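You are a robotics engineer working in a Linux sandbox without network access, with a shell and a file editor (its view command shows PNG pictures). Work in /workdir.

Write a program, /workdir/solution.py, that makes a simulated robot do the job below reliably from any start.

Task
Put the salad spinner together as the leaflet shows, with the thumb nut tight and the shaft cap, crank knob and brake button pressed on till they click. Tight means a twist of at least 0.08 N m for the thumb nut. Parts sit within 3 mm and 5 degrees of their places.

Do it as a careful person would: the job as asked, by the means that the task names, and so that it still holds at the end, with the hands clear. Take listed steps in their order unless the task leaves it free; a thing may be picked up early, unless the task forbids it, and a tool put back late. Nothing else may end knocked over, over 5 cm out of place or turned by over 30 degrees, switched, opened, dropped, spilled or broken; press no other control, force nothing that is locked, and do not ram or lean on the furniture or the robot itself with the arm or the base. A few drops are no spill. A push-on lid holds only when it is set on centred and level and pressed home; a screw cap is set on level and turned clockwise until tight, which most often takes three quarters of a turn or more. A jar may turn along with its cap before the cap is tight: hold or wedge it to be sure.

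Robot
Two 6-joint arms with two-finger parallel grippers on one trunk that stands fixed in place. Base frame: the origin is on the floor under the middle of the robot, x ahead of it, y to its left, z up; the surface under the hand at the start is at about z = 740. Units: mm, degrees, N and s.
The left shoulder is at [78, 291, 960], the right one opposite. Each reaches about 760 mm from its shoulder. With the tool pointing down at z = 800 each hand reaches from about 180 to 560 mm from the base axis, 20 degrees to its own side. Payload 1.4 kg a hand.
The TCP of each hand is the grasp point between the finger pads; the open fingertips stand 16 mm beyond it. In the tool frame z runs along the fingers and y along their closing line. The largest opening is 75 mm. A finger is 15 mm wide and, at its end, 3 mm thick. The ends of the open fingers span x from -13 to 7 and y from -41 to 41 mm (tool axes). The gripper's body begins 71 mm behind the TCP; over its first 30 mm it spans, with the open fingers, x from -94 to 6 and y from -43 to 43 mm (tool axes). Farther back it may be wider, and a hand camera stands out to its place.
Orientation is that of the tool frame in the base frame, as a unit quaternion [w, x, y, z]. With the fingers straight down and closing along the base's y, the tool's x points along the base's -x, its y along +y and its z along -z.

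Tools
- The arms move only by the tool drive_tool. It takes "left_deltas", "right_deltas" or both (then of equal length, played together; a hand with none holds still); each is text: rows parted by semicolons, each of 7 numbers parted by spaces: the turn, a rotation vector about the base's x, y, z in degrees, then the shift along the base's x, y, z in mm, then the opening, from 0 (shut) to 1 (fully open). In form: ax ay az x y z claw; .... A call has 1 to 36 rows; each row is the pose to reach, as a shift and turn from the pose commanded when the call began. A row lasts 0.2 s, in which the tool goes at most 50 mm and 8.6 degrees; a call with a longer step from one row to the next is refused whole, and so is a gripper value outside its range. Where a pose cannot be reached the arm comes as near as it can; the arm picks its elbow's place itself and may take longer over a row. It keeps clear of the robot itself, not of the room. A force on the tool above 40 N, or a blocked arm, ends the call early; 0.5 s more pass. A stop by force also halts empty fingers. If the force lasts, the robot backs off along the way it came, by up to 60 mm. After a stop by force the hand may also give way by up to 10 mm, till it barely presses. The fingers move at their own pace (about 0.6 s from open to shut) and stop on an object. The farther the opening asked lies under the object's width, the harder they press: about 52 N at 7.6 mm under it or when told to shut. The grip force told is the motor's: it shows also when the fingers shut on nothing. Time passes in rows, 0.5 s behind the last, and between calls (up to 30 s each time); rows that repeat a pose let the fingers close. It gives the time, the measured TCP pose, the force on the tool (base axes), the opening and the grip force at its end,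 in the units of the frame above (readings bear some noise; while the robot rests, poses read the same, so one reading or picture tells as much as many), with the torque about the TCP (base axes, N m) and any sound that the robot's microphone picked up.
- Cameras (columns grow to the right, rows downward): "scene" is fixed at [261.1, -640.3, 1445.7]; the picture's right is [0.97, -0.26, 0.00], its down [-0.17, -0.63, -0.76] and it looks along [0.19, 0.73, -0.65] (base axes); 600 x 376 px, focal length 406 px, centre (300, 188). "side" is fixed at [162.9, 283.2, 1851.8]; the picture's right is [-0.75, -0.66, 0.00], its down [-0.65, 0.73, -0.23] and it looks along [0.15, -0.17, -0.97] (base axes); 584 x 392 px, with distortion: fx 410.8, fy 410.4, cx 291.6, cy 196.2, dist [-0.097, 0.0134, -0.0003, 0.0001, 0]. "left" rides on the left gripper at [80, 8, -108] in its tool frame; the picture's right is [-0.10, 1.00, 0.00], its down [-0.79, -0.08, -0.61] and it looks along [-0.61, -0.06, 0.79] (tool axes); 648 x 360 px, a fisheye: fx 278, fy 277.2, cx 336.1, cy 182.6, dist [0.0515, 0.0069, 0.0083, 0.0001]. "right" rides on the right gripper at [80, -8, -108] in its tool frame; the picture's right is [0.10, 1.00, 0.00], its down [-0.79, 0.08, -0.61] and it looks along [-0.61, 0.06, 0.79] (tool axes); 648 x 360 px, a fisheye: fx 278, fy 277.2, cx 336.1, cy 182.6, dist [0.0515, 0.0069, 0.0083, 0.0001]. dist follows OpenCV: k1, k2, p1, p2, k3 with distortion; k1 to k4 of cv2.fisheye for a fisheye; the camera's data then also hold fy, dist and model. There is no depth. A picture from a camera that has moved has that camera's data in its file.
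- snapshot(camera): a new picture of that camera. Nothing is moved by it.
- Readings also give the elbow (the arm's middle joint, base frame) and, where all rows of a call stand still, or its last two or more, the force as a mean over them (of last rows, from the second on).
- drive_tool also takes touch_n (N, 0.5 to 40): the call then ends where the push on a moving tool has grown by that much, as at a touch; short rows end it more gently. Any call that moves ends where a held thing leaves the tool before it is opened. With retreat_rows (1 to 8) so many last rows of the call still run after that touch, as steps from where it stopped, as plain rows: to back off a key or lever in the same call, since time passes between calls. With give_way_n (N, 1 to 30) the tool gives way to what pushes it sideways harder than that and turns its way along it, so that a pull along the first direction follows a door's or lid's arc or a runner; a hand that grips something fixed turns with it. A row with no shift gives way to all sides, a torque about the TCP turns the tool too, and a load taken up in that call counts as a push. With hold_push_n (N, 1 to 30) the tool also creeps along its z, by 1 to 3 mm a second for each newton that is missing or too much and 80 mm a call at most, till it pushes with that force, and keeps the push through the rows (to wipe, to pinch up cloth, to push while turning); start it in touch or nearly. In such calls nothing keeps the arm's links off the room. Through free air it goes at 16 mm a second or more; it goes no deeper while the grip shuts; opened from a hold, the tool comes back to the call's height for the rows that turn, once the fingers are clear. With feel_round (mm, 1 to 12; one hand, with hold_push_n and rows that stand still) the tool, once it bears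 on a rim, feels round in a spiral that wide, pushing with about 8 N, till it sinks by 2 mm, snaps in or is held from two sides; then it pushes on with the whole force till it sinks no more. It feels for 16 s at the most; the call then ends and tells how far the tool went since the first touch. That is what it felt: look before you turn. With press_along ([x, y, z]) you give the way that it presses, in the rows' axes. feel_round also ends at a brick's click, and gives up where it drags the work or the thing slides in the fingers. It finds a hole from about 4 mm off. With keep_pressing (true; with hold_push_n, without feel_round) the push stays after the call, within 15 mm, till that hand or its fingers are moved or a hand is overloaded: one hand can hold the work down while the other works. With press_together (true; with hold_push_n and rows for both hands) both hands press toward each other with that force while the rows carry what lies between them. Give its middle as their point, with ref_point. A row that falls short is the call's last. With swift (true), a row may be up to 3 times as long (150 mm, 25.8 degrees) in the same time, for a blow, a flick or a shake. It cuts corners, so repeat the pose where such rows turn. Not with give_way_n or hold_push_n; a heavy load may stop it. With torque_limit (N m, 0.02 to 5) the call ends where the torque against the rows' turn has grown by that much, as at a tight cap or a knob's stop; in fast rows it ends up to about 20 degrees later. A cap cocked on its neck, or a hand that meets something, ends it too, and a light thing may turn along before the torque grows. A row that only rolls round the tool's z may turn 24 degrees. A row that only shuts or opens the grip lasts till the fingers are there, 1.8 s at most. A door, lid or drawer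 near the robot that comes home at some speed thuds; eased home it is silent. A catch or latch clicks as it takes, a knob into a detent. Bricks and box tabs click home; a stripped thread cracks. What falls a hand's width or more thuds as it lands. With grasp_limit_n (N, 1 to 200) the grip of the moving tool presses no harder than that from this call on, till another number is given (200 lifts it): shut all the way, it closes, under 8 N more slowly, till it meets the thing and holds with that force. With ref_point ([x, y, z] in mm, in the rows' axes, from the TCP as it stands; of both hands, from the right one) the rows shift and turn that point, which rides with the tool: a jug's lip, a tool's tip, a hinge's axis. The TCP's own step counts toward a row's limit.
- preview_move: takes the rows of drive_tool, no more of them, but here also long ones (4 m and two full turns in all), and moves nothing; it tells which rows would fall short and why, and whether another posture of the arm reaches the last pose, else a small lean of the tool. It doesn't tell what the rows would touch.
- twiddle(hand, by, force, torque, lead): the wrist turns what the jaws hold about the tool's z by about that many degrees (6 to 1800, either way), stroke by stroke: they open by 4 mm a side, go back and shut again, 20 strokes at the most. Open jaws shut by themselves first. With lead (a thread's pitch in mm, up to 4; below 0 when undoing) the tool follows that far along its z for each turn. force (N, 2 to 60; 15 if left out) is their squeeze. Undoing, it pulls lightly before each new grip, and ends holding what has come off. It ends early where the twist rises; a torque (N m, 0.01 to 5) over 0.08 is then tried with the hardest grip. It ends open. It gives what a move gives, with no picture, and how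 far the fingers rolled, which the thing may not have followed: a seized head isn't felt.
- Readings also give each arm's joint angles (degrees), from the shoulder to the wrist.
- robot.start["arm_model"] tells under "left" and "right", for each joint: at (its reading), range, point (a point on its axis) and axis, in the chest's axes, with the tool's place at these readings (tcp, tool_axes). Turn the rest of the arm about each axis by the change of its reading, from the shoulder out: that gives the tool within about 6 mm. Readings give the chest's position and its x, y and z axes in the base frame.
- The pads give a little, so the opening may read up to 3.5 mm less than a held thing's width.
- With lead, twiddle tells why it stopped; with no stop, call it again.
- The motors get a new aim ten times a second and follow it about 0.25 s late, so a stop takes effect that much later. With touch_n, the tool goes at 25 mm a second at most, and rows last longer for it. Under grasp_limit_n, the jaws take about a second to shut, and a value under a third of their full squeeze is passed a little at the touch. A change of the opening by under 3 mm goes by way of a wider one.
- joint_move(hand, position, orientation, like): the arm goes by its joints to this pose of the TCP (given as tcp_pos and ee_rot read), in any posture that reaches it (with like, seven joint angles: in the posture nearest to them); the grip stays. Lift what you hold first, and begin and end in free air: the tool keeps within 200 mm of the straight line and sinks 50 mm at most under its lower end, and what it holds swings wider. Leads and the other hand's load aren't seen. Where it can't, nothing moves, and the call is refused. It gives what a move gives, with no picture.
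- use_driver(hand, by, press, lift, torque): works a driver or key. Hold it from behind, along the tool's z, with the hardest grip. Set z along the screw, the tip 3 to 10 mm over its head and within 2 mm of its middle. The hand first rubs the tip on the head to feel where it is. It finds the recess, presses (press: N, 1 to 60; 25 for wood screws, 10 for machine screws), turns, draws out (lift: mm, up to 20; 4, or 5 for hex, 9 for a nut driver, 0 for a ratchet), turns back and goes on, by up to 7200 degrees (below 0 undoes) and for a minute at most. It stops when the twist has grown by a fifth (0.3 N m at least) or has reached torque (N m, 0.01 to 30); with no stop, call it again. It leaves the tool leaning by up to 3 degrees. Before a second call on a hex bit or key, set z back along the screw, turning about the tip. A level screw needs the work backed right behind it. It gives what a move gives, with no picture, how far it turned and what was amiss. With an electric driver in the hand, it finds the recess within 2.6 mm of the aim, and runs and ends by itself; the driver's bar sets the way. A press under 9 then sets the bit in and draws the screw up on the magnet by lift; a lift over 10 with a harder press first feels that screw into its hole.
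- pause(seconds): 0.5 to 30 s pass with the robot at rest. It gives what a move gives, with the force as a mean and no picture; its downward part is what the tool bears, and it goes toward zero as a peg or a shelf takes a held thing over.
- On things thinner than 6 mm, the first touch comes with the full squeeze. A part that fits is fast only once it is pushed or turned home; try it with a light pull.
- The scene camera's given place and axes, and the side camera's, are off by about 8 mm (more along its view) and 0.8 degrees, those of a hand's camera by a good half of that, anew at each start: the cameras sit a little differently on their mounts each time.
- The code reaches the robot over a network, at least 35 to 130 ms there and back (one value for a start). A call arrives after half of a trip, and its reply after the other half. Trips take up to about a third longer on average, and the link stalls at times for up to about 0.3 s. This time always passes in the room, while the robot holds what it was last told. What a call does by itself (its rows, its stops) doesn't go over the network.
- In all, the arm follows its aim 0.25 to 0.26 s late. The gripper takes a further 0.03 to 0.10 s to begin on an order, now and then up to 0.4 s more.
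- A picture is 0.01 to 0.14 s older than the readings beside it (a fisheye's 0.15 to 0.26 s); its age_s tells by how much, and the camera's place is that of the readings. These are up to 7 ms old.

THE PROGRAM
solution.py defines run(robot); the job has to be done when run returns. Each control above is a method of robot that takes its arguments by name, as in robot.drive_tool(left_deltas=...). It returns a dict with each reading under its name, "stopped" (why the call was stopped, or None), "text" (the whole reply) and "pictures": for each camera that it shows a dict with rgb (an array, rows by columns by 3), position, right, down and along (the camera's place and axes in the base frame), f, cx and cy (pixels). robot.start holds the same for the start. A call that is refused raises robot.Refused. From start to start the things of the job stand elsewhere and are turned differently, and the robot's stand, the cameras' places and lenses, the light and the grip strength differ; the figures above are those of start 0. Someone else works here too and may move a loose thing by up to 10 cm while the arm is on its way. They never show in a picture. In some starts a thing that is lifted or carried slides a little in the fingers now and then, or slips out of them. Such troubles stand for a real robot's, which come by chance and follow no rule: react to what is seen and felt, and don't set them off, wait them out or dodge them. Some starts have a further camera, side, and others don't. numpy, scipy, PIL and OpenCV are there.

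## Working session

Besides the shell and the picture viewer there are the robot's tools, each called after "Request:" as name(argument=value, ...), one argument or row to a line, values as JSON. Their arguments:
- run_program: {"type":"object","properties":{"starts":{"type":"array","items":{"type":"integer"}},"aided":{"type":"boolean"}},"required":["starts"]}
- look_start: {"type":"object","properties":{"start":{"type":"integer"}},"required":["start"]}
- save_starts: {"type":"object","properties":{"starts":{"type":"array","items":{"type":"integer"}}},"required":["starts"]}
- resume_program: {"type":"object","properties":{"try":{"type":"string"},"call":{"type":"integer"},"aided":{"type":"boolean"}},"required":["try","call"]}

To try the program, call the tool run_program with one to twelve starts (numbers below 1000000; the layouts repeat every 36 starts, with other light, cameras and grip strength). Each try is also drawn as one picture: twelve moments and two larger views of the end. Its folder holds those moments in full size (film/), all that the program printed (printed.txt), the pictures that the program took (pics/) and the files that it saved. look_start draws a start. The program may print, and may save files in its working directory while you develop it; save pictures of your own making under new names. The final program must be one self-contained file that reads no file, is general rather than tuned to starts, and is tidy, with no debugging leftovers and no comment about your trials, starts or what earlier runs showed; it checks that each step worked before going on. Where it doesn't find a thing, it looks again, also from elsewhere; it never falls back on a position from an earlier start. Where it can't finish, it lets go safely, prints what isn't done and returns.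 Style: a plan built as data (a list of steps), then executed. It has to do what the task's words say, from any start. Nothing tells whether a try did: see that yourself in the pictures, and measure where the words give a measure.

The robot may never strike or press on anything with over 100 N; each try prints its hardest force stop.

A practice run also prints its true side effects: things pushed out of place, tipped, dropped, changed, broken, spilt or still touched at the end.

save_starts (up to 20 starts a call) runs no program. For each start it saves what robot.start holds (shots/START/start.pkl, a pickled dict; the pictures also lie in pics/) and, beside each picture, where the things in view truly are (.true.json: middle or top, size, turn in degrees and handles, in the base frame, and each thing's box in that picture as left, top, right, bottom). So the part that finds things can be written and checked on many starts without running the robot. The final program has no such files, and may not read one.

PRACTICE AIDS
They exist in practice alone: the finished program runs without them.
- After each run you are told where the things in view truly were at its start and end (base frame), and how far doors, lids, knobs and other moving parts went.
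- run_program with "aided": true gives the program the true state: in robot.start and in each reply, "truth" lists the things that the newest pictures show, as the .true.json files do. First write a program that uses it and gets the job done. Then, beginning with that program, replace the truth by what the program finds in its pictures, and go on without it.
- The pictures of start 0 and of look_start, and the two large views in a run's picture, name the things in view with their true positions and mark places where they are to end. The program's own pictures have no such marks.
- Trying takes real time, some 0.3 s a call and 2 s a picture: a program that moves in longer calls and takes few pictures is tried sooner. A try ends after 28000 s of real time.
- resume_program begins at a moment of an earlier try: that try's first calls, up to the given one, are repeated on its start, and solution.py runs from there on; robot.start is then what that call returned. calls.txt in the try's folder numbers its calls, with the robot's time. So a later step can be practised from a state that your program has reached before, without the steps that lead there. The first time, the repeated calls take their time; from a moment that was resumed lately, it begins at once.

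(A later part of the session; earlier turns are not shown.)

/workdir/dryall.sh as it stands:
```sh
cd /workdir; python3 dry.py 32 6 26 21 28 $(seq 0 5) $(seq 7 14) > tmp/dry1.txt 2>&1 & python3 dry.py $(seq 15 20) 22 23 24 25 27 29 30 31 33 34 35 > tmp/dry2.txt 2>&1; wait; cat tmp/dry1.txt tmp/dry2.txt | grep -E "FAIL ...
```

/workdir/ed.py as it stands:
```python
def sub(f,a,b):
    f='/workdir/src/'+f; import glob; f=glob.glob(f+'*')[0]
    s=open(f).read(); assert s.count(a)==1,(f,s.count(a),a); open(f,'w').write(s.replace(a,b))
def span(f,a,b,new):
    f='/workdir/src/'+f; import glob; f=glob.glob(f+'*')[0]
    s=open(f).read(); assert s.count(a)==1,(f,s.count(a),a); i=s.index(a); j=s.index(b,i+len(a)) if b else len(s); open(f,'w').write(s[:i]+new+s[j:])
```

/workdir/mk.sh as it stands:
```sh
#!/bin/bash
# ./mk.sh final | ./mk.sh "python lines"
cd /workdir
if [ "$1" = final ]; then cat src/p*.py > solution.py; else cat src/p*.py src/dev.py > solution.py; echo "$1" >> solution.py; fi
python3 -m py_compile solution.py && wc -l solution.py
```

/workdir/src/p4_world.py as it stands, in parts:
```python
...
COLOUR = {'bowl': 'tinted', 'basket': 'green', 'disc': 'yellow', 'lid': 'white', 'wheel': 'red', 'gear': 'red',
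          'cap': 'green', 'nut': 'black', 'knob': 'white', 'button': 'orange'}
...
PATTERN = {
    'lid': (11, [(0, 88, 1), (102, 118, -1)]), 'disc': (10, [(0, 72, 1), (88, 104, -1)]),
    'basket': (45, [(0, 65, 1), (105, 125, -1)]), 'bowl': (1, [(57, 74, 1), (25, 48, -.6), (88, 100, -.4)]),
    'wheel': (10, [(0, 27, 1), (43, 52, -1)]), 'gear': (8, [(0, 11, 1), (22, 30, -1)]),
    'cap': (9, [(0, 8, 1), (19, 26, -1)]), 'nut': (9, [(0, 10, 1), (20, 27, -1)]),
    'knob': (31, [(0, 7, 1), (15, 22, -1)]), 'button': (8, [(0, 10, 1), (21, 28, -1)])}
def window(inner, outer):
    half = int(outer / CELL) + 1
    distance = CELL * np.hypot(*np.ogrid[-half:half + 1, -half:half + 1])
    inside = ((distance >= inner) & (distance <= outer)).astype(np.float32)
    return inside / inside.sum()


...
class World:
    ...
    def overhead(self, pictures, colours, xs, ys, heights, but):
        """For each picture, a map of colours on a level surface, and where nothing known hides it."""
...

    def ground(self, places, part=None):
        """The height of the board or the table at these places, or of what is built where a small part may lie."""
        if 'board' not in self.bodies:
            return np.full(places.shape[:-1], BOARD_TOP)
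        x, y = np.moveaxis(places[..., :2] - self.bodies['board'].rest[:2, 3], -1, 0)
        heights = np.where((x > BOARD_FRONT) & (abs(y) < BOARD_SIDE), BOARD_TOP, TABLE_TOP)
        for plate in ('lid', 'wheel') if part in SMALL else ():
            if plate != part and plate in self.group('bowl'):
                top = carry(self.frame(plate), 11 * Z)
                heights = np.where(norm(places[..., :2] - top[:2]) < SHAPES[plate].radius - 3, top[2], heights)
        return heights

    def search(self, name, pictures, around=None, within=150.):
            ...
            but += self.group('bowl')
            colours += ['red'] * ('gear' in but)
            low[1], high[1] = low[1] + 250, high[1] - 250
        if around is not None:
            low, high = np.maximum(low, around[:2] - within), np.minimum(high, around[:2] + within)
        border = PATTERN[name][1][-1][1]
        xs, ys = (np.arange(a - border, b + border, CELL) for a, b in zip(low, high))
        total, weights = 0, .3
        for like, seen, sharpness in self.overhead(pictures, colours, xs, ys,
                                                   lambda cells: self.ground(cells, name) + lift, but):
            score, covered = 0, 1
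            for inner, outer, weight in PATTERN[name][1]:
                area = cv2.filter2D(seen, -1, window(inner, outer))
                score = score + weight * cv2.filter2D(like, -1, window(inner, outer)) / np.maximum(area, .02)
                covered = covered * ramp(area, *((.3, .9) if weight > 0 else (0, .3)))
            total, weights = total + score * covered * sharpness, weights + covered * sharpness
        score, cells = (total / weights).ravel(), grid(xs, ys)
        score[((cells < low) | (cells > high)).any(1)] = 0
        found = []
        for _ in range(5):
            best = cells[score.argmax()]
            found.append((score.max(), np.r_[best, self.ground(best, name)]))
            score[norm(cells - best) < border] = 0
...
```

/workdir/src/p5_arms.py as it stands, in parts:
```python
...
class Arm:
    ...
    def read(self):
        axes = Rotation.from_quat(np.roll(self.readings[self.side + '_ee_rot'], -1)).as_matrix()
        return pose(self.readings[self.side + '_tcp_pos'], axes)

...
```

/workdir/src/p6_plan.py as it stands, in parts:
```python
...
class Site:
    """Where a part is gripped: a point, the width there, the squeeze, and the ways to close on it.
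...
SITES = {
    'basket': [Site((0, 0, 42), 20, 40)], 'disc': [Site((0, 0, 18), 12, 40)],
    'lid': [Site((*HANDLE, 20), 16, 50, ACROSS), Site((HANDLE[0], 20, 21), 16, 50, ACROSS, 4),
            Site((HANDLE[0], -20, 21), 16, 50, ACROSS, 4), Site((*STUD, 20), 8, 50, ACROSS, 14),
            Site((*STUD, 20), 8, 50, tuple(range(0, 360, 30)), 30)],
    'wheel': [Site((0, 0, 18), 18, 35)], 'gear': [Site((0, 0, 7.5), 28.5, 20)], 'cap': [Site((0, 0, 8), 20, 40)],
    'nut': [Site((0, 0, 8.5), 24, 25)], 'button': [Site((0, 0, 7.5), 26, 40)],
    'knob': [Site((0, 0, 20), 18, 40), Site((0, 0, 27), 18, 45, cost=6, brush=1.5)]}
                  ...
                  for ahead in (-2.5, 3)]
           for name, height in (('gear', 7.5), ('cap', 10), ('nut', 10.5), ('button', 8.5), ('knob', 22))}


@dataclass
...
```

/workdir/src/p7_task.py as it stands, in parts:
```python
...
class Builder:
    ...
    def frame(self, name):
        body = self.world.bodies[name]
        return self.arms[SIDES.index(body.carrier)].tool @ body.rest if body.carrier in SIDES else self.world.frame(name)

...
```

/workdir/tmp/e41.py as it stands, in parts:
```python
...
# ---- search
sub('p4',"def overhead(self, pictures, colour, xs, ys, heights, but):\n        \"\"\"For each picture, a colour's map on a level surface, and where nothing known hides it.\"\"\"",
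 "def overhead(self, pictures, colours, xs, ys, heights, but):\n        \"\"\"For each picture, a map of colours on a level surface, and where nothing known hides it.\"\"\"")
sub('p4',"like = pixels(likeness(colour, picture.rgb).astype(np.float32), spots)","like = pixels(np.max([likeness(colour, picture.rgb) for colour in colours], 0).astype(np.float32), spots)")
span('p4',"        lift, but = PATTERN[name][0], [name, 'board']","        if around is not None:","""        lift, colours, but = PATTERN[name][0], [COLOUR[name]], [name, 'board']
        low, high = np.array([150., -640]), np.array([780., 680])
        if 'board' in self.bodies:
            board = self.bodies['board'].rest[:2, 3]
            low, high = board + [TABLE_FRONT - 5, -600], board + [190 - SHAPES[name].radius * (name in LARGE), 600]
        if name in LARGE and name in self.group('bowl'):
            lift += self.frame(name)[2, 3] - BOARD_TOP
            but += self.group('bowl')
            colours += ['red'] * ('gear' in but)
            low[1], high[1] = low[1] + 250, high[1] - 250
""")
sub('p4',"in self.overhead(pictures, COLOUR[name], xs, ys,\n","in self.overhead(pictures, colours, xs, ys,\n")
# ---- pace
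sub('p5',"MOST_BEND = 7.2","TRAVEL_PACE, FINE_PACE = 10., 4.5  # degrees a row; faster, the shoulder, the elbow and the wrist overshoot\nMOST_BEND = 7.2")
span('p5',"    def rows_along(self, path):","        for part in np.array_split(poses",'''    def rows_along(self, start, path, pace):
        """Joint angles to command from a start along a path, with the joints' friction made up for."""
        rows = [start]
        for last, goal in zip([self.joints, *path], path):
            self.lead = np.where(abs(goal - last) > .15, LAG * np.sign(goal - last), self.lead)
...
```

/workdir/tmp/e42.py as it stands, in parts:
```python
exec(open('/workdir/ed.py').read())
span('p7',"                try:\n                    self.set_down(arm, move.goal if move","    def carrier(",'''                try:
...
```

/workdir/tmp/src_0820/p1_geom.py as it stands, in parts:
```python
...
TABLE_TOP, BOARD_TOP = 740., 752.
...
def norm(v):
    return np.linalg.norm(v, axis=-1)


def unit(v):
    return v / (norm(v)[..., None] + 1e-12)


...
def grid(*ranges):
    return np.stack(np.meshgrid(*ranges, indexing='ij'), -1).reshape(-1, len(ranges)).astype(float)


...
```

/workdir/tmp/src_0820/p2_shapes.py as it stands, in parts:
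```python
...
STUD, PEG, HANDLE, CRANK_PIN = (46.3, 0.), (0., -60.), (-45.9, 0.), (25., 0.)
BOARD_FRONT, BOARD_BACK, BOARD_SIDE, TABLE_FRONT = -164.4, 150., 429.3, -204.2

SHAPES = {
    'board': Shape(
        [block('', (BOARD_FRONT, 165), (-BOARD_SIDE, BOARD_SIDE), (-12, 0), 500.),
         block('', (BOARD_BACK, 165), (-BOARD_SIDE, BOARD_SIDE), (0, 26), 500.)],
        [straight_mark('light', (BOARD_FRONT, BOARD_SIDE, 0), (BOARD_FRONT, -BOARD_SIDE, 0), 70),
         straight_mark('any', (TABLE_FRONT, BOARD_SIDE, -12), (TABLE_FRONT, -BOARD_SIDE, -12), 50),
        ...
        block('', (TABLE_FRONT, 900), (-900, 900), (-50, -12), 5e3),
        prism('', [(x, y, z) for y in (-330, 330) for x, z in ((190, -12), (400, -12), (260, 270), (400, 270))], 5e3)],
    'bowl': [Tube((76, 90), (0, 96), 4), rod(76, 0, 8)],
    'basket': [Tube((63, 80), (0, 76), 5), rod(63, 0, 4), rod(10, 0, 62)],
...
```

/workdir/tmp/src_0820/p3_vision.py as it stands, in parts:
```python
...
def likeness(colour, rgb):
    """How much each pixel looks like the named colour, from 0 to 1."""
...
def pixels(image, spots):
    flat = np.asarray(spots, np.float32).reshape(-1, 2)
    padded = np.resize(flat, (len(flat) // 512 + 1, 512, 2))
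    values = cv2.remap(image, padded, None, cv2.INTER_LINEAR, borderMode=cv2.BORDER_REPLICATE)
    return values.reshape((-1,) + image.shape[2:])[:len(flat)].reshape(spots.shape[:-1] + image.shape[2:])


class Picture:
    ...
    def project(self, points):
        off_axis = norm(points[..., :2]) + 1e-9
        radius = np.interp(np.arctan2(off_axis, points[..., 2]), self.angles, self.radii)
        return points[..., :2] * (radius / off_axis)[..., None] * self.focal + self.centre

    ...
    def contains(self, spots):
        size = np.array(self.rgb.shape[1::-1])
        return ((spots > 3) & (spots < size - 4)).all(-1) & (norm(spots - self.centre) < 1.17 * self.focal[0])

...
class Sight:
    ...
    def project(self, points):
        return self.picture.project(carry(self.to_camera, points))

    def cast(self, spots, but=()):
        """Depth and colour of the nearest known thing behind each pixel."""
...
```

View /workdir/tmp/v.png

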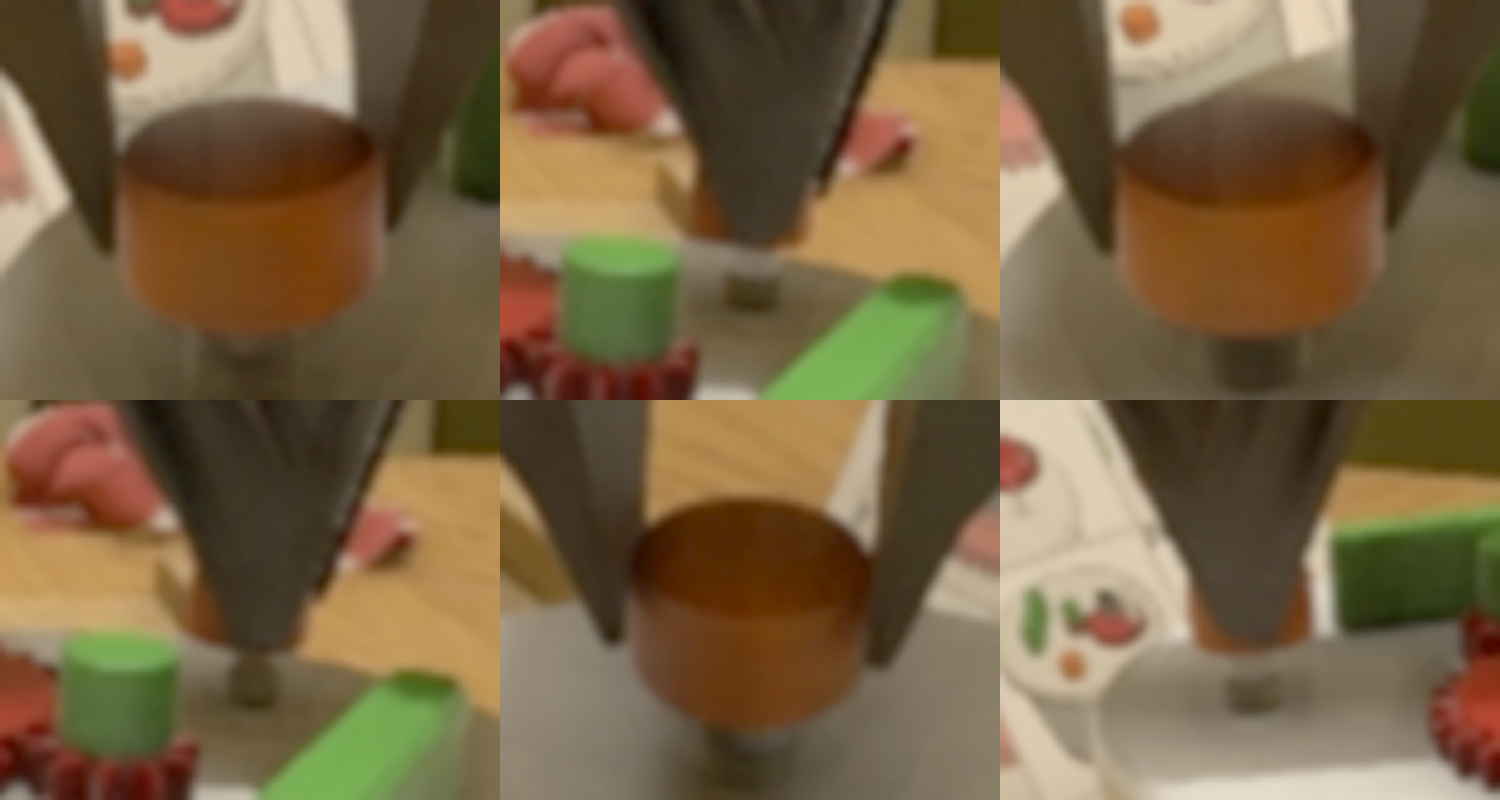

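```bash
cd /workdir; sleep 45; cat tmp/dry.txt | cut -c1-200 | head -3; cat > tmp/e43.py <<'EOF'
exec(open('/workdir/ed.py').read())
sub('p6',"'cap': [Site((0, 0, 8), 20, 40)],","'cap': [Site((0, 0, 9.5), 20, 40)],")
sub('p6',"'button': [Site((0, 0, 7.5), 26, 40)],","'button': [Site((0, 0, 9), 26, 40)],")
sub('p6',"('button', 8.5), ('knob', 22))}\n","('button', 8.5), ('knob', 22))}\nPINCHES['button'].append(replace(SITES['button'][0], point=(0, 0, 7)))  # where it lies on its top\n")
span('p4',"    def overhead(self, pictures","    def ground(",'''    def overhead(self, pictures, colours, xs, ys, heights, but):
        """For each picture, maps of a level surface.

        They show the colours, what is in view, how sharp that is, and the x at which each line of sight meets the table.
        """
        cells = grid(xs, ys)
        points = np.c_[cells, heights(cells)]
        for picture in pictures:
            sight = self.sight(picture)
            coarse = grid(range(0, picture.rgb.shape[0], 4), range(0, picture.rgb.shape[1], 4))[:, ::-1]
            depths = sight.cast(coarse, but)[0].reshape(-(-picture.rgb.shape[0] // 4), -1)
            depths = cv2.erode(np.minimum(depths, 5e3).astype(np.float32), np.ones((3, 3)))
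            spots, rays = sight.project(points), points - sight.eye
            seen = picture.contains(spots) & (pixels(depths, spots / 4) > norm(rays) - 3)
            sharpness = np.clip(-unit(rays)[:, 2] * (400 / norm(rays)) ** 2, 0, 2)
            behind = sight.eye[0] + rays[:, 0] * (sight.eye[2] - TABLE_TOP) / np.maximum(-rays[:, 2], 1)
            like = pixels(np.max([likeness(colour, picture.rgb) for colour in colours], 0).astype(np.float32), spots)
            yield [a.reshape(len(xs), -1).astype(np.float32) for a in (like, seen, sharpness, behind)]

''')
sub('p4',"        lift, colours, but = PATTERN[name][0], [COLOUR[name]], [name, 'board']\n","        lift, colours, but, leaflet = PATTERN[name][0], [COLOUR[name]], [name, 'board'], np.inf\n")
sub('p4',"            low[1], high[1] = low[1] + 250, high[1] - 250\n","            low[1], high[1] = low[1] + 250, high[1] - 250\n            leaflet = self.frame('board')[0, 3] + LEAFLET_FRONT if name == 'lid' else np.inf\n")
span('p4',"        for like, seen, sharpness in self.overhead(","                covered = covered *",'''        maps = self.overhead(pictures, colours, xs, ys, lambda cells: self.ground(cells, name) + lift, but)
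        for like, seen, sharpness, behind in maps:
            score, covered = 0, 1
            for inner, outer, weight in PATTERN[name][1]:
                counts = seen if weight > 0 else seen * (behind < leaflet)
                area = cv2.filter2D(counts, -1, window(inner, outer))
                score = score + weight * cv2.filter2D(like * counts, -1, window(inner, outer)) / np.maximum(area, .02)
''')
sub('p4',"board + [190 - SHAPES[name].radius","board + [LEAFLET_FRONT - SHAPES[name].radius")
sub('p2',"BOARD_FRONT, BOARD_BACK, BOARD_SIDE, TABLE_FRONT = -164.4, 150., 429.3, -204.2","BOARD_FRONT, BOARD_BACK, BOARD_SIDE, TABLE_FRONT, LEAFLET_FRONT = -164.4, 150., 429.3, -204.2, 190.")
sub('p2',"for y in (-330, 330) for x, z in ((190, -12), (400, -12), (260, 270), (400, 270))], 5e3)],","for y in (-330, 330)\n                   for x, z in ((LEAFLET_FRONT, -12), (400, -12), (260, 270), (400, 270))], 5e3)],")
EOF
sleep 100; cat tmp/dry1.txt tmp/dry2.txt | grep -o "^ *[0-9]* bowl\|(st[0-9]*)\|([0-9]*/[0-9]*)\|NONE\|FAIL\|LOOP" | tr '\n' ' ' | sed 's/ bowl//g'; python3 tmp/e43.py; python3 tmp/t22.py 2>&1 | head -10
```

```text
bash: line 295: ./dryall.sh: Permission denied
32 (st662) (60/51)  6 (st657) (60/51) 26 (st597) (105/47) 21 (st540) (135/37) 28 (st600) (105/51)  0 (st497) (150/24)  1 (st471) (195/8)  2 (st512) (150/31)  3 (st512) (150/31)  4 (st512) (150/31)  5 (st418) (195/0)  7 (st473) (195/8)  8 (st476) (180/16)  9 (st473) (195/8) 10 (st508) (150/24) 11 (st557) (135/51) 12 (st472) (195/8) 13 (st432) (195/8) 14 (st564) (120/42) 15 (st550) (135/47) 16 (st474) (195/8) 17 (st492) (150/16) 18 (st486) (165/16) 19 (st480) (165/16) 20 (st556) (135/47) 22 (st418) (195/0) FAIL 23 (st512) (150/31) 24 (st474) (195/8) 25 (st512) (150/31) 27 (st508) (150/31) 29 (st476) (180/16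) 30 (st468) (195/8) 31 (st515) (150/31) 33 (st512) (150/31) 34 (st465) (195/8) 35 (st494) (150/24) (345,) [(0.68, array([547., -23.])), (0.2, array([427., -23.]))]
(350,) [(0.65, array([568., -17.])), (0.05, array([586., 100.]))]
(357,) [(0.69, array([565., -26.])), (0.02, array([505.,  76.]))]
(350, 357) [(0.73, array([565., -23.])), (0.04, array([496.,  73.]))]
(433,) [(0.38, array([586.,  -2.])), (0.0, array([526., 100.]))]
(435,) [(0.39, array([535., -65.])), (0.0, array([ 403., -317.]))]
(466,) [(0.71, array([566., -32.])), (0.05, array([485.,  55.]))]
(473,) [(0.65, array([563., -23.])), (0.05, array([ 587., -140.]))]
(440, 442, 444, 446, 448, 452, 454, 456, 458, 460) [(0.75, array([565., -31.])), (0.23, array([586.,  89.]))]
(466, 473, 480) [(0.71, array([563., -32.])), (0.1, array([ 503., -134.]))]
```

```bash
cd /workdir; cp tmp/dry1.txt tmp/dry1_old.txt; cp tmp/dry2.txt tmp/dry2_old.txt; grep FAIL tmp/dry2_old.txt; time bash dryall.sh | cut -c1-210;  cat tmp/dry1.txt tmp/dry2.txt | grep -o "^ *[0-9]* bowl\|([0-9]*/[0-9]*)\|NONE\|FAIL\|LOOP" | tr '\n' ' ' | sed 's/ bowl//g'
```

```text
22 bowl [442. 162.] basket:L0/8 disc:L2/8 lid:L3/16(st418) gear:l*14*32>L4/16 cap:R4/37 wheel:L3/16 nut:L1/8(195/0) knob:L2/31 button:FAIL
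32 bowl [642.  62.] basket:L3/37 disc:L5/42 lid:R*4*33/51(st662) gear:L7/42 cap:L4/42 wheel:L7/51 nut:r*14*30>L6/51(60/51) knob:R10/51 button:R15/37
26 bowl [642. 112.] basket:L2/37 disc:L3/37 lid:r22>L11/47(st597) gear:L6/37 cap:L5/37 wheel:R11/51 nut:R13/51(105/51) knob:L*6*12/47 button:L5/31
21 bowl [592. 112.] basket:L1/24 disc:L3/31 lid:r18>L10/47(st540) gear:L5/31 cap:L2/31 wheel:L4/24 nut:R5/42(135/51) knob:R*6*12/42 button:L2/16
28 bowl [592.  12.] basket:L2/37 disc:L5/37 lid:R15/47(st600) gear:L6/37 cap:L4/37 wheel:R5/37 nut:l10>R3/37(105/51) knob:R2/31 button:l90>l9>L3/31
 1 bowl [542. 112.] basket:L0/16 disc:L2/16 lid:R*14*23/42(st471) gear:L4/16 cap:L3/37 wheel:L3/8 nut:L3/37(180/16) knob:L2/24 button:r5>L2/24
 2 bowl [492.  12.] basket:L0/16 disc:L2/16 lid:R5/31(st512) gear:L4/24 cap:R3/24 wheel:L4/24 nut:r84>r10>R2/24(135/31) knob:R4/31 button:L7/8
 3 bowl [492.  12.] basket:L0/16 disc:L2/16 lid:R5/31(st512) gear:r26>R4/24 cap:L3/16 wheel:R10/20 nut:R2/24(135/31) knob:L2/31 button:L2/8
 7 bowl [492.  12.] basket:L0/16 disc:L2/16 lid:R4/24(st473) gear:L4/24 cap:R2/24 wheel:R3/24 nut:r11>L2/16(180/16) knob:R2/16 button:L4/31
 9 bowl [492.  12.] basket:L0/16 disc:L2/16 lid:R4/24(st473) gear:L4/24 cap:r11>R2/24 wheel:L8/31 nut:L2/31(180/16) knob:R1/16 button:L2/24
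11 bowl [542. 112.] basket:L0/16 disc:L2/16 lid:R13/42(st557) gear:L4/24 cap:r*14*37>L2/24 wheel:L6/31 nut:L3/31(120/47) knob:L8/47 button:L2/16
12 bowl [442. 112.] basket:L0/8 disc:L2/8 lid:R3/24(st472) gear:L4/8 cap:R3/31 wheel:L4/8 nut:l*14*22>L1/16(180/16) knob:L5/47 button:L2/0
13 bowl [442.  12.] basket:L0/8 disc:L2/8 lid:R2/16(st432) gear:l*14*104>l13>L3/16 cap:R1/16 wheel:R3/16 nut:R3/16(195/8) knob:L1/24 button:L4/37
15 bowl [542. 112.] basket:L0/16 disc:L2/16 lid:R17/47(st550) gear:L3/24 cap:L2/24 wheel:L5/31 nut:L3/31(120/47) knob:L*6*9/37 button:L2/8
16 bowl [492. 112.] basket:L0/8 disc:L2/8 lid:L6/47(st474) gear:L4/16 cap:l*14*18>L1/16 wheel:L3/16 nut:L4/16(180/16) knob:L1/16 button:L2/8
17 bowl [542.  62.] basket:L1/24 disc:L2/24 lid:R6/42(st492) gear:L9/24 cap:L2/31 wheel:L2/16 nut:L2/31(150/24) knob:R*6*13/42 button:L3/24
19 bowl [492. -38.] basket:L1/24 disc:L2/24 lid:R5/24(st480) gear:R3/16 cap:R1/16 wheel:R3/16 nut:R2/16(165/16) knob:R1/16 button:r7>L2/24
20 bowl [542.  12.] basket:L1/24 disc:L3/31 lid:R9/37(st556) gear:R4/31 cap:L13/24 wheel:R6/24 nut:r92>r15>R2/31(120/47) knob:R1/24 button:L2/16
22 bowl [442. 162.] basket:L0/8 disc:L2/8 lid:L3/16(st418) gear:l*14*32>L4/16 cap:R3/37 wheel:L3/16 nut:L1/8(195/0) knob:L2/31 button:l*14*33>L2/8
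25 bowl [492.  12.] basket:L0/16 disc:L3/16 lid:R5/31(st512) gear:R11/47 cap:l86>l10>L2/24 wheel:R8/16 nut:L2/31(135/31) knob:R1/16 button:L2/8
31 bowl [542.  12.] basket:L1/24 disc:L3/31 lid:R7/37(st515) gear:L5/31 cap:L2/31 wheel:R4/31 nut:r*14*39>L2/24(135/37) knob:L4/37 button:R6/42
33 bowl [492.  12.] basket:L0/16 disc:L2/16 lid:R5/31(st512) gear:l13>R4/24 cap:L2/24 wheel:R3/16 nut:R14/10(135/31) knob:L5/42 button:R4/16
35 bowl [542. 112.] basket:L0/16 disc:L2/16 lid:L6/42(st494) gear:L4/16 cap:L2/24 wheel:L3/16 nut:L2/24(150/31) knob:R*6*11/42 button:L2/8
32 (60/51)  6 (60/51) 26 (105/51) 21 (135/51) 28 (105/51)  0 (150/31)  1 (180/16)  2 (135/31)  3 (135/31)  4 (135/31)  5 (195/0)  7 (180/16)  8 (180/16)  9 (180/16) 10 (150/42) 11 (120/47) 12 (180/16) 13 (195/8) 14 (120/51) 15 (120/47) 16 (180/16) 17 (150/24) 18 (165/24) 19 (165/16) 20 (120/47) 22 (195/0) 23 (135/31) 24 (180/16) 25 (135/31) 27 (135/31) 29 (180/16) 30 (195/8) 31 (135/37) 33 (135/31) 34 (195/8) 35 (150/31) real	1m59.186s
user	3m50.530s
sys	0m2.950s
```

```bash
cd /workdir; for r in 038_start97 039_start92 039_start85 039_start100; do echo $r $(stat -c %y runs/$r/first.pkl | cut -c12-19) $(stat -c %y runs/$r/log.txt | cut -c12-19) $(stat -c %y runs/$r/film.png | cut -c12-19); done; for r in 038_start97 039_start92 039_start85; do grep "checkpoint" runs/$r/log.txt | head -4 | tr '\n' ' '; echo; done; df -h /workdir | tail -1; du -sh runs
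```

```text
038_start97 08:14:52 08:44:29 00:00:00
039_start92 09:25:19 10:13:58 00:00:00
039_start85 09:25:19 10:06:11 00:00:00
039_start100 09:25:18 09:32:24 00:00:00
[26 57s] == checkpoint basket call 26 [54 144s] == checkpoint disc call 54 [81 235s] == checkpoint lid call 81 [109 319s] == checkpoint gear call 109 
[24 62s] == checkpoint basket call 24 [86 216s] == checkpoint disc call 86 [115 304s] == checkpoint lid call 115 [143 392s] == checkpoint gear call 143 
[25 63s] == checkpoint basket call 25 [55 136s] == checkpoint disc call 55 [84 212s] == checkpoint lid call 84 [115 311s] == checkpoint gear call 115 
/dev/vda        252G  4.7G   77G   6% /
3.2G	runs
```

```bash
cd /workdir; free -m | head -2; ./mk.sh "MAXT=16; MAXREAL=3600"; cp -r src tmp/src_1035
```

```text
               total        used        free      shared  buff/cache   available
Mem:            3984         367        3429          13         422        3616
2392 solution.py
```

Request:
run_program(
  starts=[128,136,94,73,78,83,84,75],
)

```text
start 128: the program ran to its end; ended at 1156 s after 555 calls; force stops 0; side effects: none; picture: runs/040_start128/film.png
truly, at the start (base frame, mm): spinner basket middle [557.0, 217.0, 790.0], turned -90.0 degrees; drive disc middle [419.0, 354.0, 773.0], turned -90.0 degrees; spinner lid middle [537.0, -223.0, 773.0], turned -90.0 degrees; small gear middle [386.0, -48.0, 758.0], turned 36.0 degrees; crank wheel middle [411.0, -442.0, 759.0], turned 81.0 degrees; shaft cap middle [315.0, 247.0, 748.0], turned -117.0 degrees; thumb nut middle [298.0, -414.0, 748.0], turned 144.0 degrees; crank knob middle [348.0, -180.0, 768.0], turned -43.0 degrees; brake button middle [373.0, 236.0, 759.0], turned -137.0 degrees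; green napkin middle [450.0, 683.0, 760.0], its own corners [[471.0, 668.0, 740.0], [433.0, 562.0, 741.0], [496.0, 643.0, 751.0], [432.0, 826.0, 741.0]], 18% lying open; spinner bowl middle [542.0, 12.0, 799.0], turned -90.0 degrees; spinner board middle [497.0, 12.0, 759.0], turned -90.0 degrees
truly, at the end (base frame, mm): spinner basket middle [542.0, 11.0, 798.0], turned -113.0 degrees; drive disc middle [542.0, 10.0, 850.0], turned -125.0 degrees; spinner lid middle [541.0, 11.0, 860.0], turned -108.0 degrees; small gear middle [541.0, 10.0, 856.0], turned 52.0 degrees; crank wheel middle [527.0, -33.0, 863.0], turned -170.0 degrees; shaft cap middle [542.0, 10.0, 871.0], turned -164.0 degrees; thumb nut middle [527.0, -32.0, 880.0], turned 14.0 degrees; crank knob middle [503.0, -37.0, 877.0], turned -56.0 degrees; brake button middle [484.0, 29.0, 857.0], turned -163.0 degrees; green napkin middle [450.0, 683.0, 760.0], its own corners [[471.0, 668.0, 740.0], [433.0, 562.0, 741.0], [496.0, 643.0, 751.0], [432.0, 826.0, 741.0]], 18% lying open
disc: the disc does not lie as it seemed
The salad spinner is put together.
calls 555 pics 121 real 2099s

start 136: the program ran to its end; ended at 1706 s after 793 calls; force stops 0; side effects: none; picture: runs/040_start136/film.png
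truly, at the start (base frame, mm): spinner basket middle [607.0, 217.0, 790.0], turned -90.0 degrees; drive disc middle [426.0, 421.0, 771.0], turned -163.0 degrees; spinner lid middle [589.0, -339.0, 773.0], turned -10.0 degrees; small gear middle [439.0, 77.0, 758.0], turned 83.0 degrees; crank wheel middle [518.0, -124.0, 764.0], turned -91.0 degrees; shaft cap middle [357.0, -127.0, 748.0], turned -55.0 degrees; thumb nut middle [365.0, -190.0, 752.0], turned 79.0 degrees; crank knob middle [421.0, -388.0, 768.0], turned 100.0 degrees; brake button middle [343.0, 64.0, 747.0], turned 64.0 degrees; spinner board middle [547.0, 12.0, 759.0], turned -90.0 degrees; spinner bowl middle [592.0, 12.0, 799.0], turned -90.0 degrees
truly, at the end (base frame, mm): spinner basket middle [597.0, 10.0, 798.0], turned -95.0 degrees; drive disc middle [597.0, 10.0, 850.0], turned 115.0 degrees; spinner lid middle [597.0, 11.0, 860.0], turned -68.0 degrees; small gear middle [597.0, 10.0, 856.0], turned 113.0 degrees; crank wheel middle [615.0, -31.0, 863.0], turned -123.0 degrees; shaft cap middle [597.0, 10.0, 871.0], turned -52.0 degrees; thumb nut middle [615.0, -31.0, 880.0], turned -94.0 degrees; crank knob middle [602.0, -51.0, 877.0], turned -162.0 degrees; brake button middle [542.0, -12.0, 857.0], turned 38.0 degrees; green napkin middle [500.0, 683.0, 760.0], its own corners [[521.0, 668.0, 740.0], [483.0, 562.0, 741.0], [546.0, 643.0, 751.0], [482.0, 826.0, 741.0]], 18% lying open
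knob: the knob does not go on
knob: the knob was not found
The salad spinner is put together.
calls 793 pics 169 real 3055s

start 94: the program ran to its end; ended at 1149 s after 544 calls; force stops 0; side effects: none; picture: runs/040_start94/film.png
truly, at the start (base frame, mm): spinner basket middle [457.0, 367.0, 790.0], turned -90.0 degrees; drive disc middle [287.0, 585.0, 770.0], turned -41.0 degrees; spinner lid middle [437.0, -73.0, 773.0], turned -90.0 degrees; small gear middle [224.0, 433.0, 753.0], turned -104.0 degrees; crank wheel middle [295.0, 125.0, 764.0], turned -16.0 degrees; shaft cap middle [242.0, 267.0, 760.0], turned 176.0 degrees; thumb nut middle [271.0, -47.0, 760.0], turned -18.0 degrees; crank knob middle [389.0, -202.0, 768.0], turned 113.0 degrees; brake button middle [215.0, 183.0, 747.0], turned 68.0 degrees; spinner bowl middle [442.0, 162.0, 799.0], turned -90.0 degrees; spinner board middle [397.0, 162.0, 759.0], turned -90.0 degrees
truly, at the end (base frame, mm): spinner basket middle [443.0, 161.0, 798.0], turned -143.0 degrees; drive disc middle [442.0, 161.0, 850.0], turned -175.0 degrees; spinner lid middle [442.0, 161.0, 860.0], turned -100.0 degrees; small gear middle [442.0, 161.0, 856.0], turned -47.0 degrees; crank wheel middle [435.0, 116.0, 863.0], turned 18.0 degrees; shaft cap middle [442.0, 161.0, 871.0], turned 115.0 degrees; thumb nut middle [434.0, 116.0, 880.0], turned 24.0 degrees; crank knob middle [458.0, 124.0, 877.0], turned -176.0 degrees; brake button middle [383.0, 171.0, 857.0], turned 47.0 degrees; green napkin middle [349.0, 833.0, 760.0], its own corners [[371.0, 818.0, 740.0], [333.0, 713.0, 741.0], [396.0, 793.0, 751.0], [332.0, 977.0, 741.0]], 18% lying open
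wheel: the hand does not get to the wheel
button: the hand does not get to the button
The salad spinner is put together.
calls 544 pics 118 real 1995s

start 73: the program ran to its end; ended at 1332 s after 610 calls; force stops 0; side effects: none; picture: runs/040_start73/film.png
truly, at the start (base frame, mm): spinner basket middle [565.0, 388.0, 790.0], turned 97.0 degrees; drive disc middle [374.0, 546.0, 769.0], turned -173.0 degrees; spinner lid middle [410.0, -338.0, 770.0], turned 44.0 degrees; small gear middle [333.0, 258.0, 758.0], turned -18.0 degrees; crank wheel middle [392.0, 30.0, 764.0], turned -84.0 degrees; shaft cap middle [539.0, -77.0, 760.0], turned 126.0 degrees; thumb nut middle [467.0, -155.0, 760.0], turned -2.0 degrees; crank knob middle [409.0, -111.0, 768.0], turned -178.0 degrees; brake button middle [578.0, -21.0, 759.0], turned -52.0 degrees; spinner bowl middle [542.0, 112.0, 799.0], turned -90.0 degrees; spinner board middle [497.0, 112.0, 759.0], turned -90.0 degrees
truly, at the end (base frame, mm): spinner basket middle [544.0, 111.0, 798.0], turned 51.0 degrees; drive disc middle [543.0, 111.0, 850.0], turned 77.0 degrees; spinner lid middle [543.0, 112.0, 860.0], turned 124.0 degrees; small gear middle [543.0, 111.0, 856.0], turned 11.0 degrees; crank wheel middle [517.0, 150.0, 863.0], turned -51.0 degrees; shaft cap middle [543.0, 111.0, 871.0], turned 142.0 degrees; thumb nut middle [517.0, 149.0, 880.0], turned 23.0 degrees; crank knob middle [532.0, 131.0, 877.0], turned -177.0 degrees; brake button middle [593.0, 146.0, 857.0], turned 40.0 degrees; green napkin middle [450.0, 783.0, 760.0], its own corners [[471.0, 768.0, 740.0], [433.0, 662.0, 741.0], [496.0, 743.0, 751.0], [432.0, 926.0, 741.0]], 18% lying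 open
cap: the cap does not lie as it seemed
button: the hand does not get to the button
button: the hand does not get to the button
The salad spinner is put together.
calls 610 pics 128 real 2295s

start 78: the program ran to its end; ended at 1542 s after 787 calls; force stops 0; side effects: none; picture: runs/040_start78/film.png
truly, at the start (base frame, mm): spinner basket middle [657.0, 217.0, 790.0], turned -90.0 degrees; drive disc middle [475.0, 319.0, 773.0], turned 81.0 degrees; spinner lid middle [653.0, -332.0, 773.0], turned -76.0 degrees; small gear middle [511.0, 58.0, 758.0], turned -14.0 degrees; crank wheel middle [458.0, -140.0, 764.0], turned 85.0 degrees; shaft cap middle [552.0, 173.0, 760.0], turned 18.0 degrees; thumb nut middle [493.0, -50.0, 760.0], turned -51.0 degrees; crank knob middle [492.0, -212.0, 768.0], turned -153.0 degrees; brake button middle [463.0, 64.0, 759.0], turned 158.0 degrees; spinner board middle [597.0, 12.0, 759.0], turned -90.0 degrees; spinner bowl middle [642.0, 12.0, 799.0], turned -90.0 degrees
truly, at the end (base frame, mm): spinner basket middle [645.0, 11.0, 798.0], turned -108.0 degrees; drive disc middle [645.0, 11.0, 850.0], turned 24.0 degrees; spinner lid middle [644.0, 11.0, 860.0], turned -68.0 degrees; small gear middle [645.0, 11.0, 856.0], turned 34.0 degrees; crank wheel middle [661.0, -31.0, 863.0], turned 170.0 degrees; shaft cap middle [645.0, 11.0, 871.0], turned 5.0 degrees; thumb nut middle [661.0, -32.0, 880.0], turned -23.0 degrees; crank knob middle [637.0, -27.0, 877.0], turned 177.0 degrees; brake button middle [588.0, -11.0, 857.0], turned 141.0 degrees
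gear: the right arm does not reach
The salad spinner is put together.
calls 787 pics 155 real 3005s

start 83: the program ran to its end; ended at 1502 s after 690 calls; force stops 0; side effects: none; picture: runs/040_start83/film.png
truly, at the start (base frame, mm): spinner basket middle [557.0, 317.0, 790.0], turned -90.0 degrees; drive disc middle [418.0, 519.0, 773.0], turned 33.0 degrees; spinner lid middle [548.0, -198.0, 773.0], turned -69.0 degrees; small gear middle [443.0, 267.0, 758.0], turned 75.0 degrees; crank wheel middle [368.0, 68.0, 764.0], turned 20.0 degrees; shaft cap middle [314.0, 239.0, 750.0], turned -90.0 degrees; thumb nut middle [385.0, -101.0, 760.0], turned -20.0 degrees; crank knob middle [357.0, -287.0, 768.0], turned -90.0 degrees; brake button middle [386.0, 162.0, 759.0], turned -90.0 degrees; spinner bowl middle [542.0, 112.0, 799.0], turned -90.0 degrees; spinner board middle [497.0, 112.0, 759.0], turned -90.0 degrees
truly, at the end (base frame, mm): spinner basket middle [547.0, 104.0, 798.0], turned -110.0 degrees; drive disc middle [547.0, 104.0, 850.0], turned -17.0 degrees; spinner lid middle [547.0, 104.0, 860.0], turned -51.0 degrees; small gear middle [547.0, 104.0, 856.0], turned 52.0 degrees; crank wheel middle [576.0, 68.0, 863.0], turned -9.0 degrees; shaft cap middle [547.0, 104.0, 871.0], turned 67.0 degrees; thumb nut middle [576.0, 68.0, 880.0], turned -5.0 degrees; crank knob middle [599.0, 64.0, 877.0], turned -47.0 degrees; brake button middle [501.0, 67.0, 857.0], turned -105.0 degrees; green napkin middle [450.0, 783.0, 760.0], its own corners [[471.0, 768.0, 740.0], [433.0, 662.0, 741.0], [496.0, 743.0, 751.0], [432.0, 926.0, 741.0]], 18% lying open
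knob: the seat is not where it was
knob: the knob does not go on
The salad spinner is put together.
calls 690 pics 146 real 2901s

start 84: the program ran to its end; ended at 1411 s after 683 calls; force stops 0; side effects: none; picture: runs/040_start84/film.png
truly, at the start (base frame, mm): spinner basket middle [457.0, 317.0, 790.0], turned -90.0 degrees; drive disc middle [278.0, 539.0, 770.0], turned -85.0 degrees; spinner lid middle [437.0, -123.0, 773.0], turned -90.0 degrees; small gear middle [320.0, 223.0, 758.0], turned -146.0 degrees; crank wheel middle [273.0, 41.0, 764.0], turned -10.0 degrees; shaft cap middle [250.0, 229.0, 760.0], turned -132.0 degrees; thumb nut middle [212.0, -278.0, 748.0], turned 145.0 degrees; crank knob middle [322.0, -305.0, 768.0], turned -121.0 degrees; brake button middle [293.0, 288.0, 759.0], turned 109.0 degrees; spinner bowl middle [442.0, 112.0, 799.0], turned -90.0 degrees; spinner board middle [397.0, 112.0, 759.0], turned -90.0 degrees; green napkin middle [349.0, 783.0, 760.0], its own corners [[371.0, 768.0, 740.0], [333.0, 663.0, 741.0], [396.0, 743.0, 751.0], [332.0, 927.0, 741.0]], 18% lying open
truly, at the end (base frame, mm): spinner basket middle [443.0, 111.0, 798.0], turned -129.0 degrees; drive disc middle [443.0, 111.0, 850.0], turned 152.0 degrees; spinner lid middle [443.0, 111.0, 860.0], turned -26.0 degrees; small gear middle [443.0, 111.0, 856.0], turned 142.0 degrees; crank wheel middle [484.0, 91.0, 863.0], turned 7.0 degrees; shaft cap middle [443.0, 111.0, 871.0], turned 169.0 degrees; thumb nut middle [484.0, 91.0, 880.0], turned -155.0 degrees; crank knob middle [508.0, 94.0, 877.0], turned -131.0 degrees; brake button middle [417.0, 57.0, 857.0], turned 135.0 degrees; green napkin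 middle [349.0, 783.0, 760.0], its own corners [[371.0, 768.0, 740.0], [333.0, 663.0, 741.0], [396.0, 743.0, 751.0], [332.0, 927.0, 741.0]], 18% lying open
nut: the hand does not get to the nut
knob: the seat is not where it was
knob: the seat is not where it was
knob: the seat is not where it was
knob: the seat is not where it was
knob: the seat is not where it was
knob: the seat is not where it was
knob: the knob does not go on
The salad spinner is put together.
calls 683 pics 156 real 2460s

start 75: the program ran to its end; ended at 1272 s after 589 calls; force stops 0; side effects: none; picture: runs/040_start75/film.png
truly, at the start (base frame, mm): spinner basket middle [507.0, 217.0, 790.0], turned -90.0 degrees; drive disc middle [427.0, 424.0, 773.0], turned -33.0 degrees; spinner lid middle [487.0, -223.0, 773.0], turned -90.0 degrees; small gear middle [269.0, 115.0, 755.0], turned 100.0 degrees; crank wheel middle [278.0, -255.0, 763.0], turned 160.0 degrees; shaft cap middle [347.0, 275.0, 760.0], turned -62.0 degrees; thumb nut middle [344.0, -50.0, 760.0], turned -24.0 degrees; crank knob middle [292.0, -183.0, 768.0], turned -104.0 degrees; brake button middle [306.0, -130.0, 759.0], turned 36.0 degrees; green napkin middle [400.0, 683.0, 760.0], its own corners [[421.0, 668.0, 740.0], [383.0, 562.0, 741.0], [446.0, 643.0, 751.0], [382.0, 827.0, 741.0]], 18% lying open; spinner bowl middle [492.0, 12.0, 799.0], turned -90.0 degrees; spinner board middle [447.0, 12.0, 759.0], turned -90.0 degrees
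truly, at the end (base frame, mm): spinner basket middle [493.0, 13.0, 798.0], turned -112.0 degrees; drive disc middle [493.0, 12.0, 850.0], turned -84.0 degrees; spinner lid middle [493.0, 12.0, 860.0], turned -77.0 degrees; small gear middle [493.0, 13.0, 857.0], turned 159.0 degrees; crank wheel middle [503.0, -32.0, 863.0], turned 95.0 degrees; shaft cap middle [493.0, 12.0, 871.0], turned -153.0 degrees; thumb nut middle [503.0, -32.0, 880.0], turned -21.0 degrees; crank knob middle [500.0, -9.0, 877.0], turned -123.0 degrees; brake button middle [434.0, -1.0, 857.0], turned 56.0 degrees; green napkin middle [400.0, 683.0, 760.0], its own corners [[421.0, 668.0, 740.0], [383.0, 562.0, 741.0], [446.0, 643.0, 751.0], [382.0, 827.0, 741.0]], 18% lying open
gear: the robot refused a move: row 1 steps farther than a row can; nothing moved
gear: the left arm did not get through
gear: the left arm did not get through
The salad spinner is put together.
calls 589 pics 121 real 2269s
```

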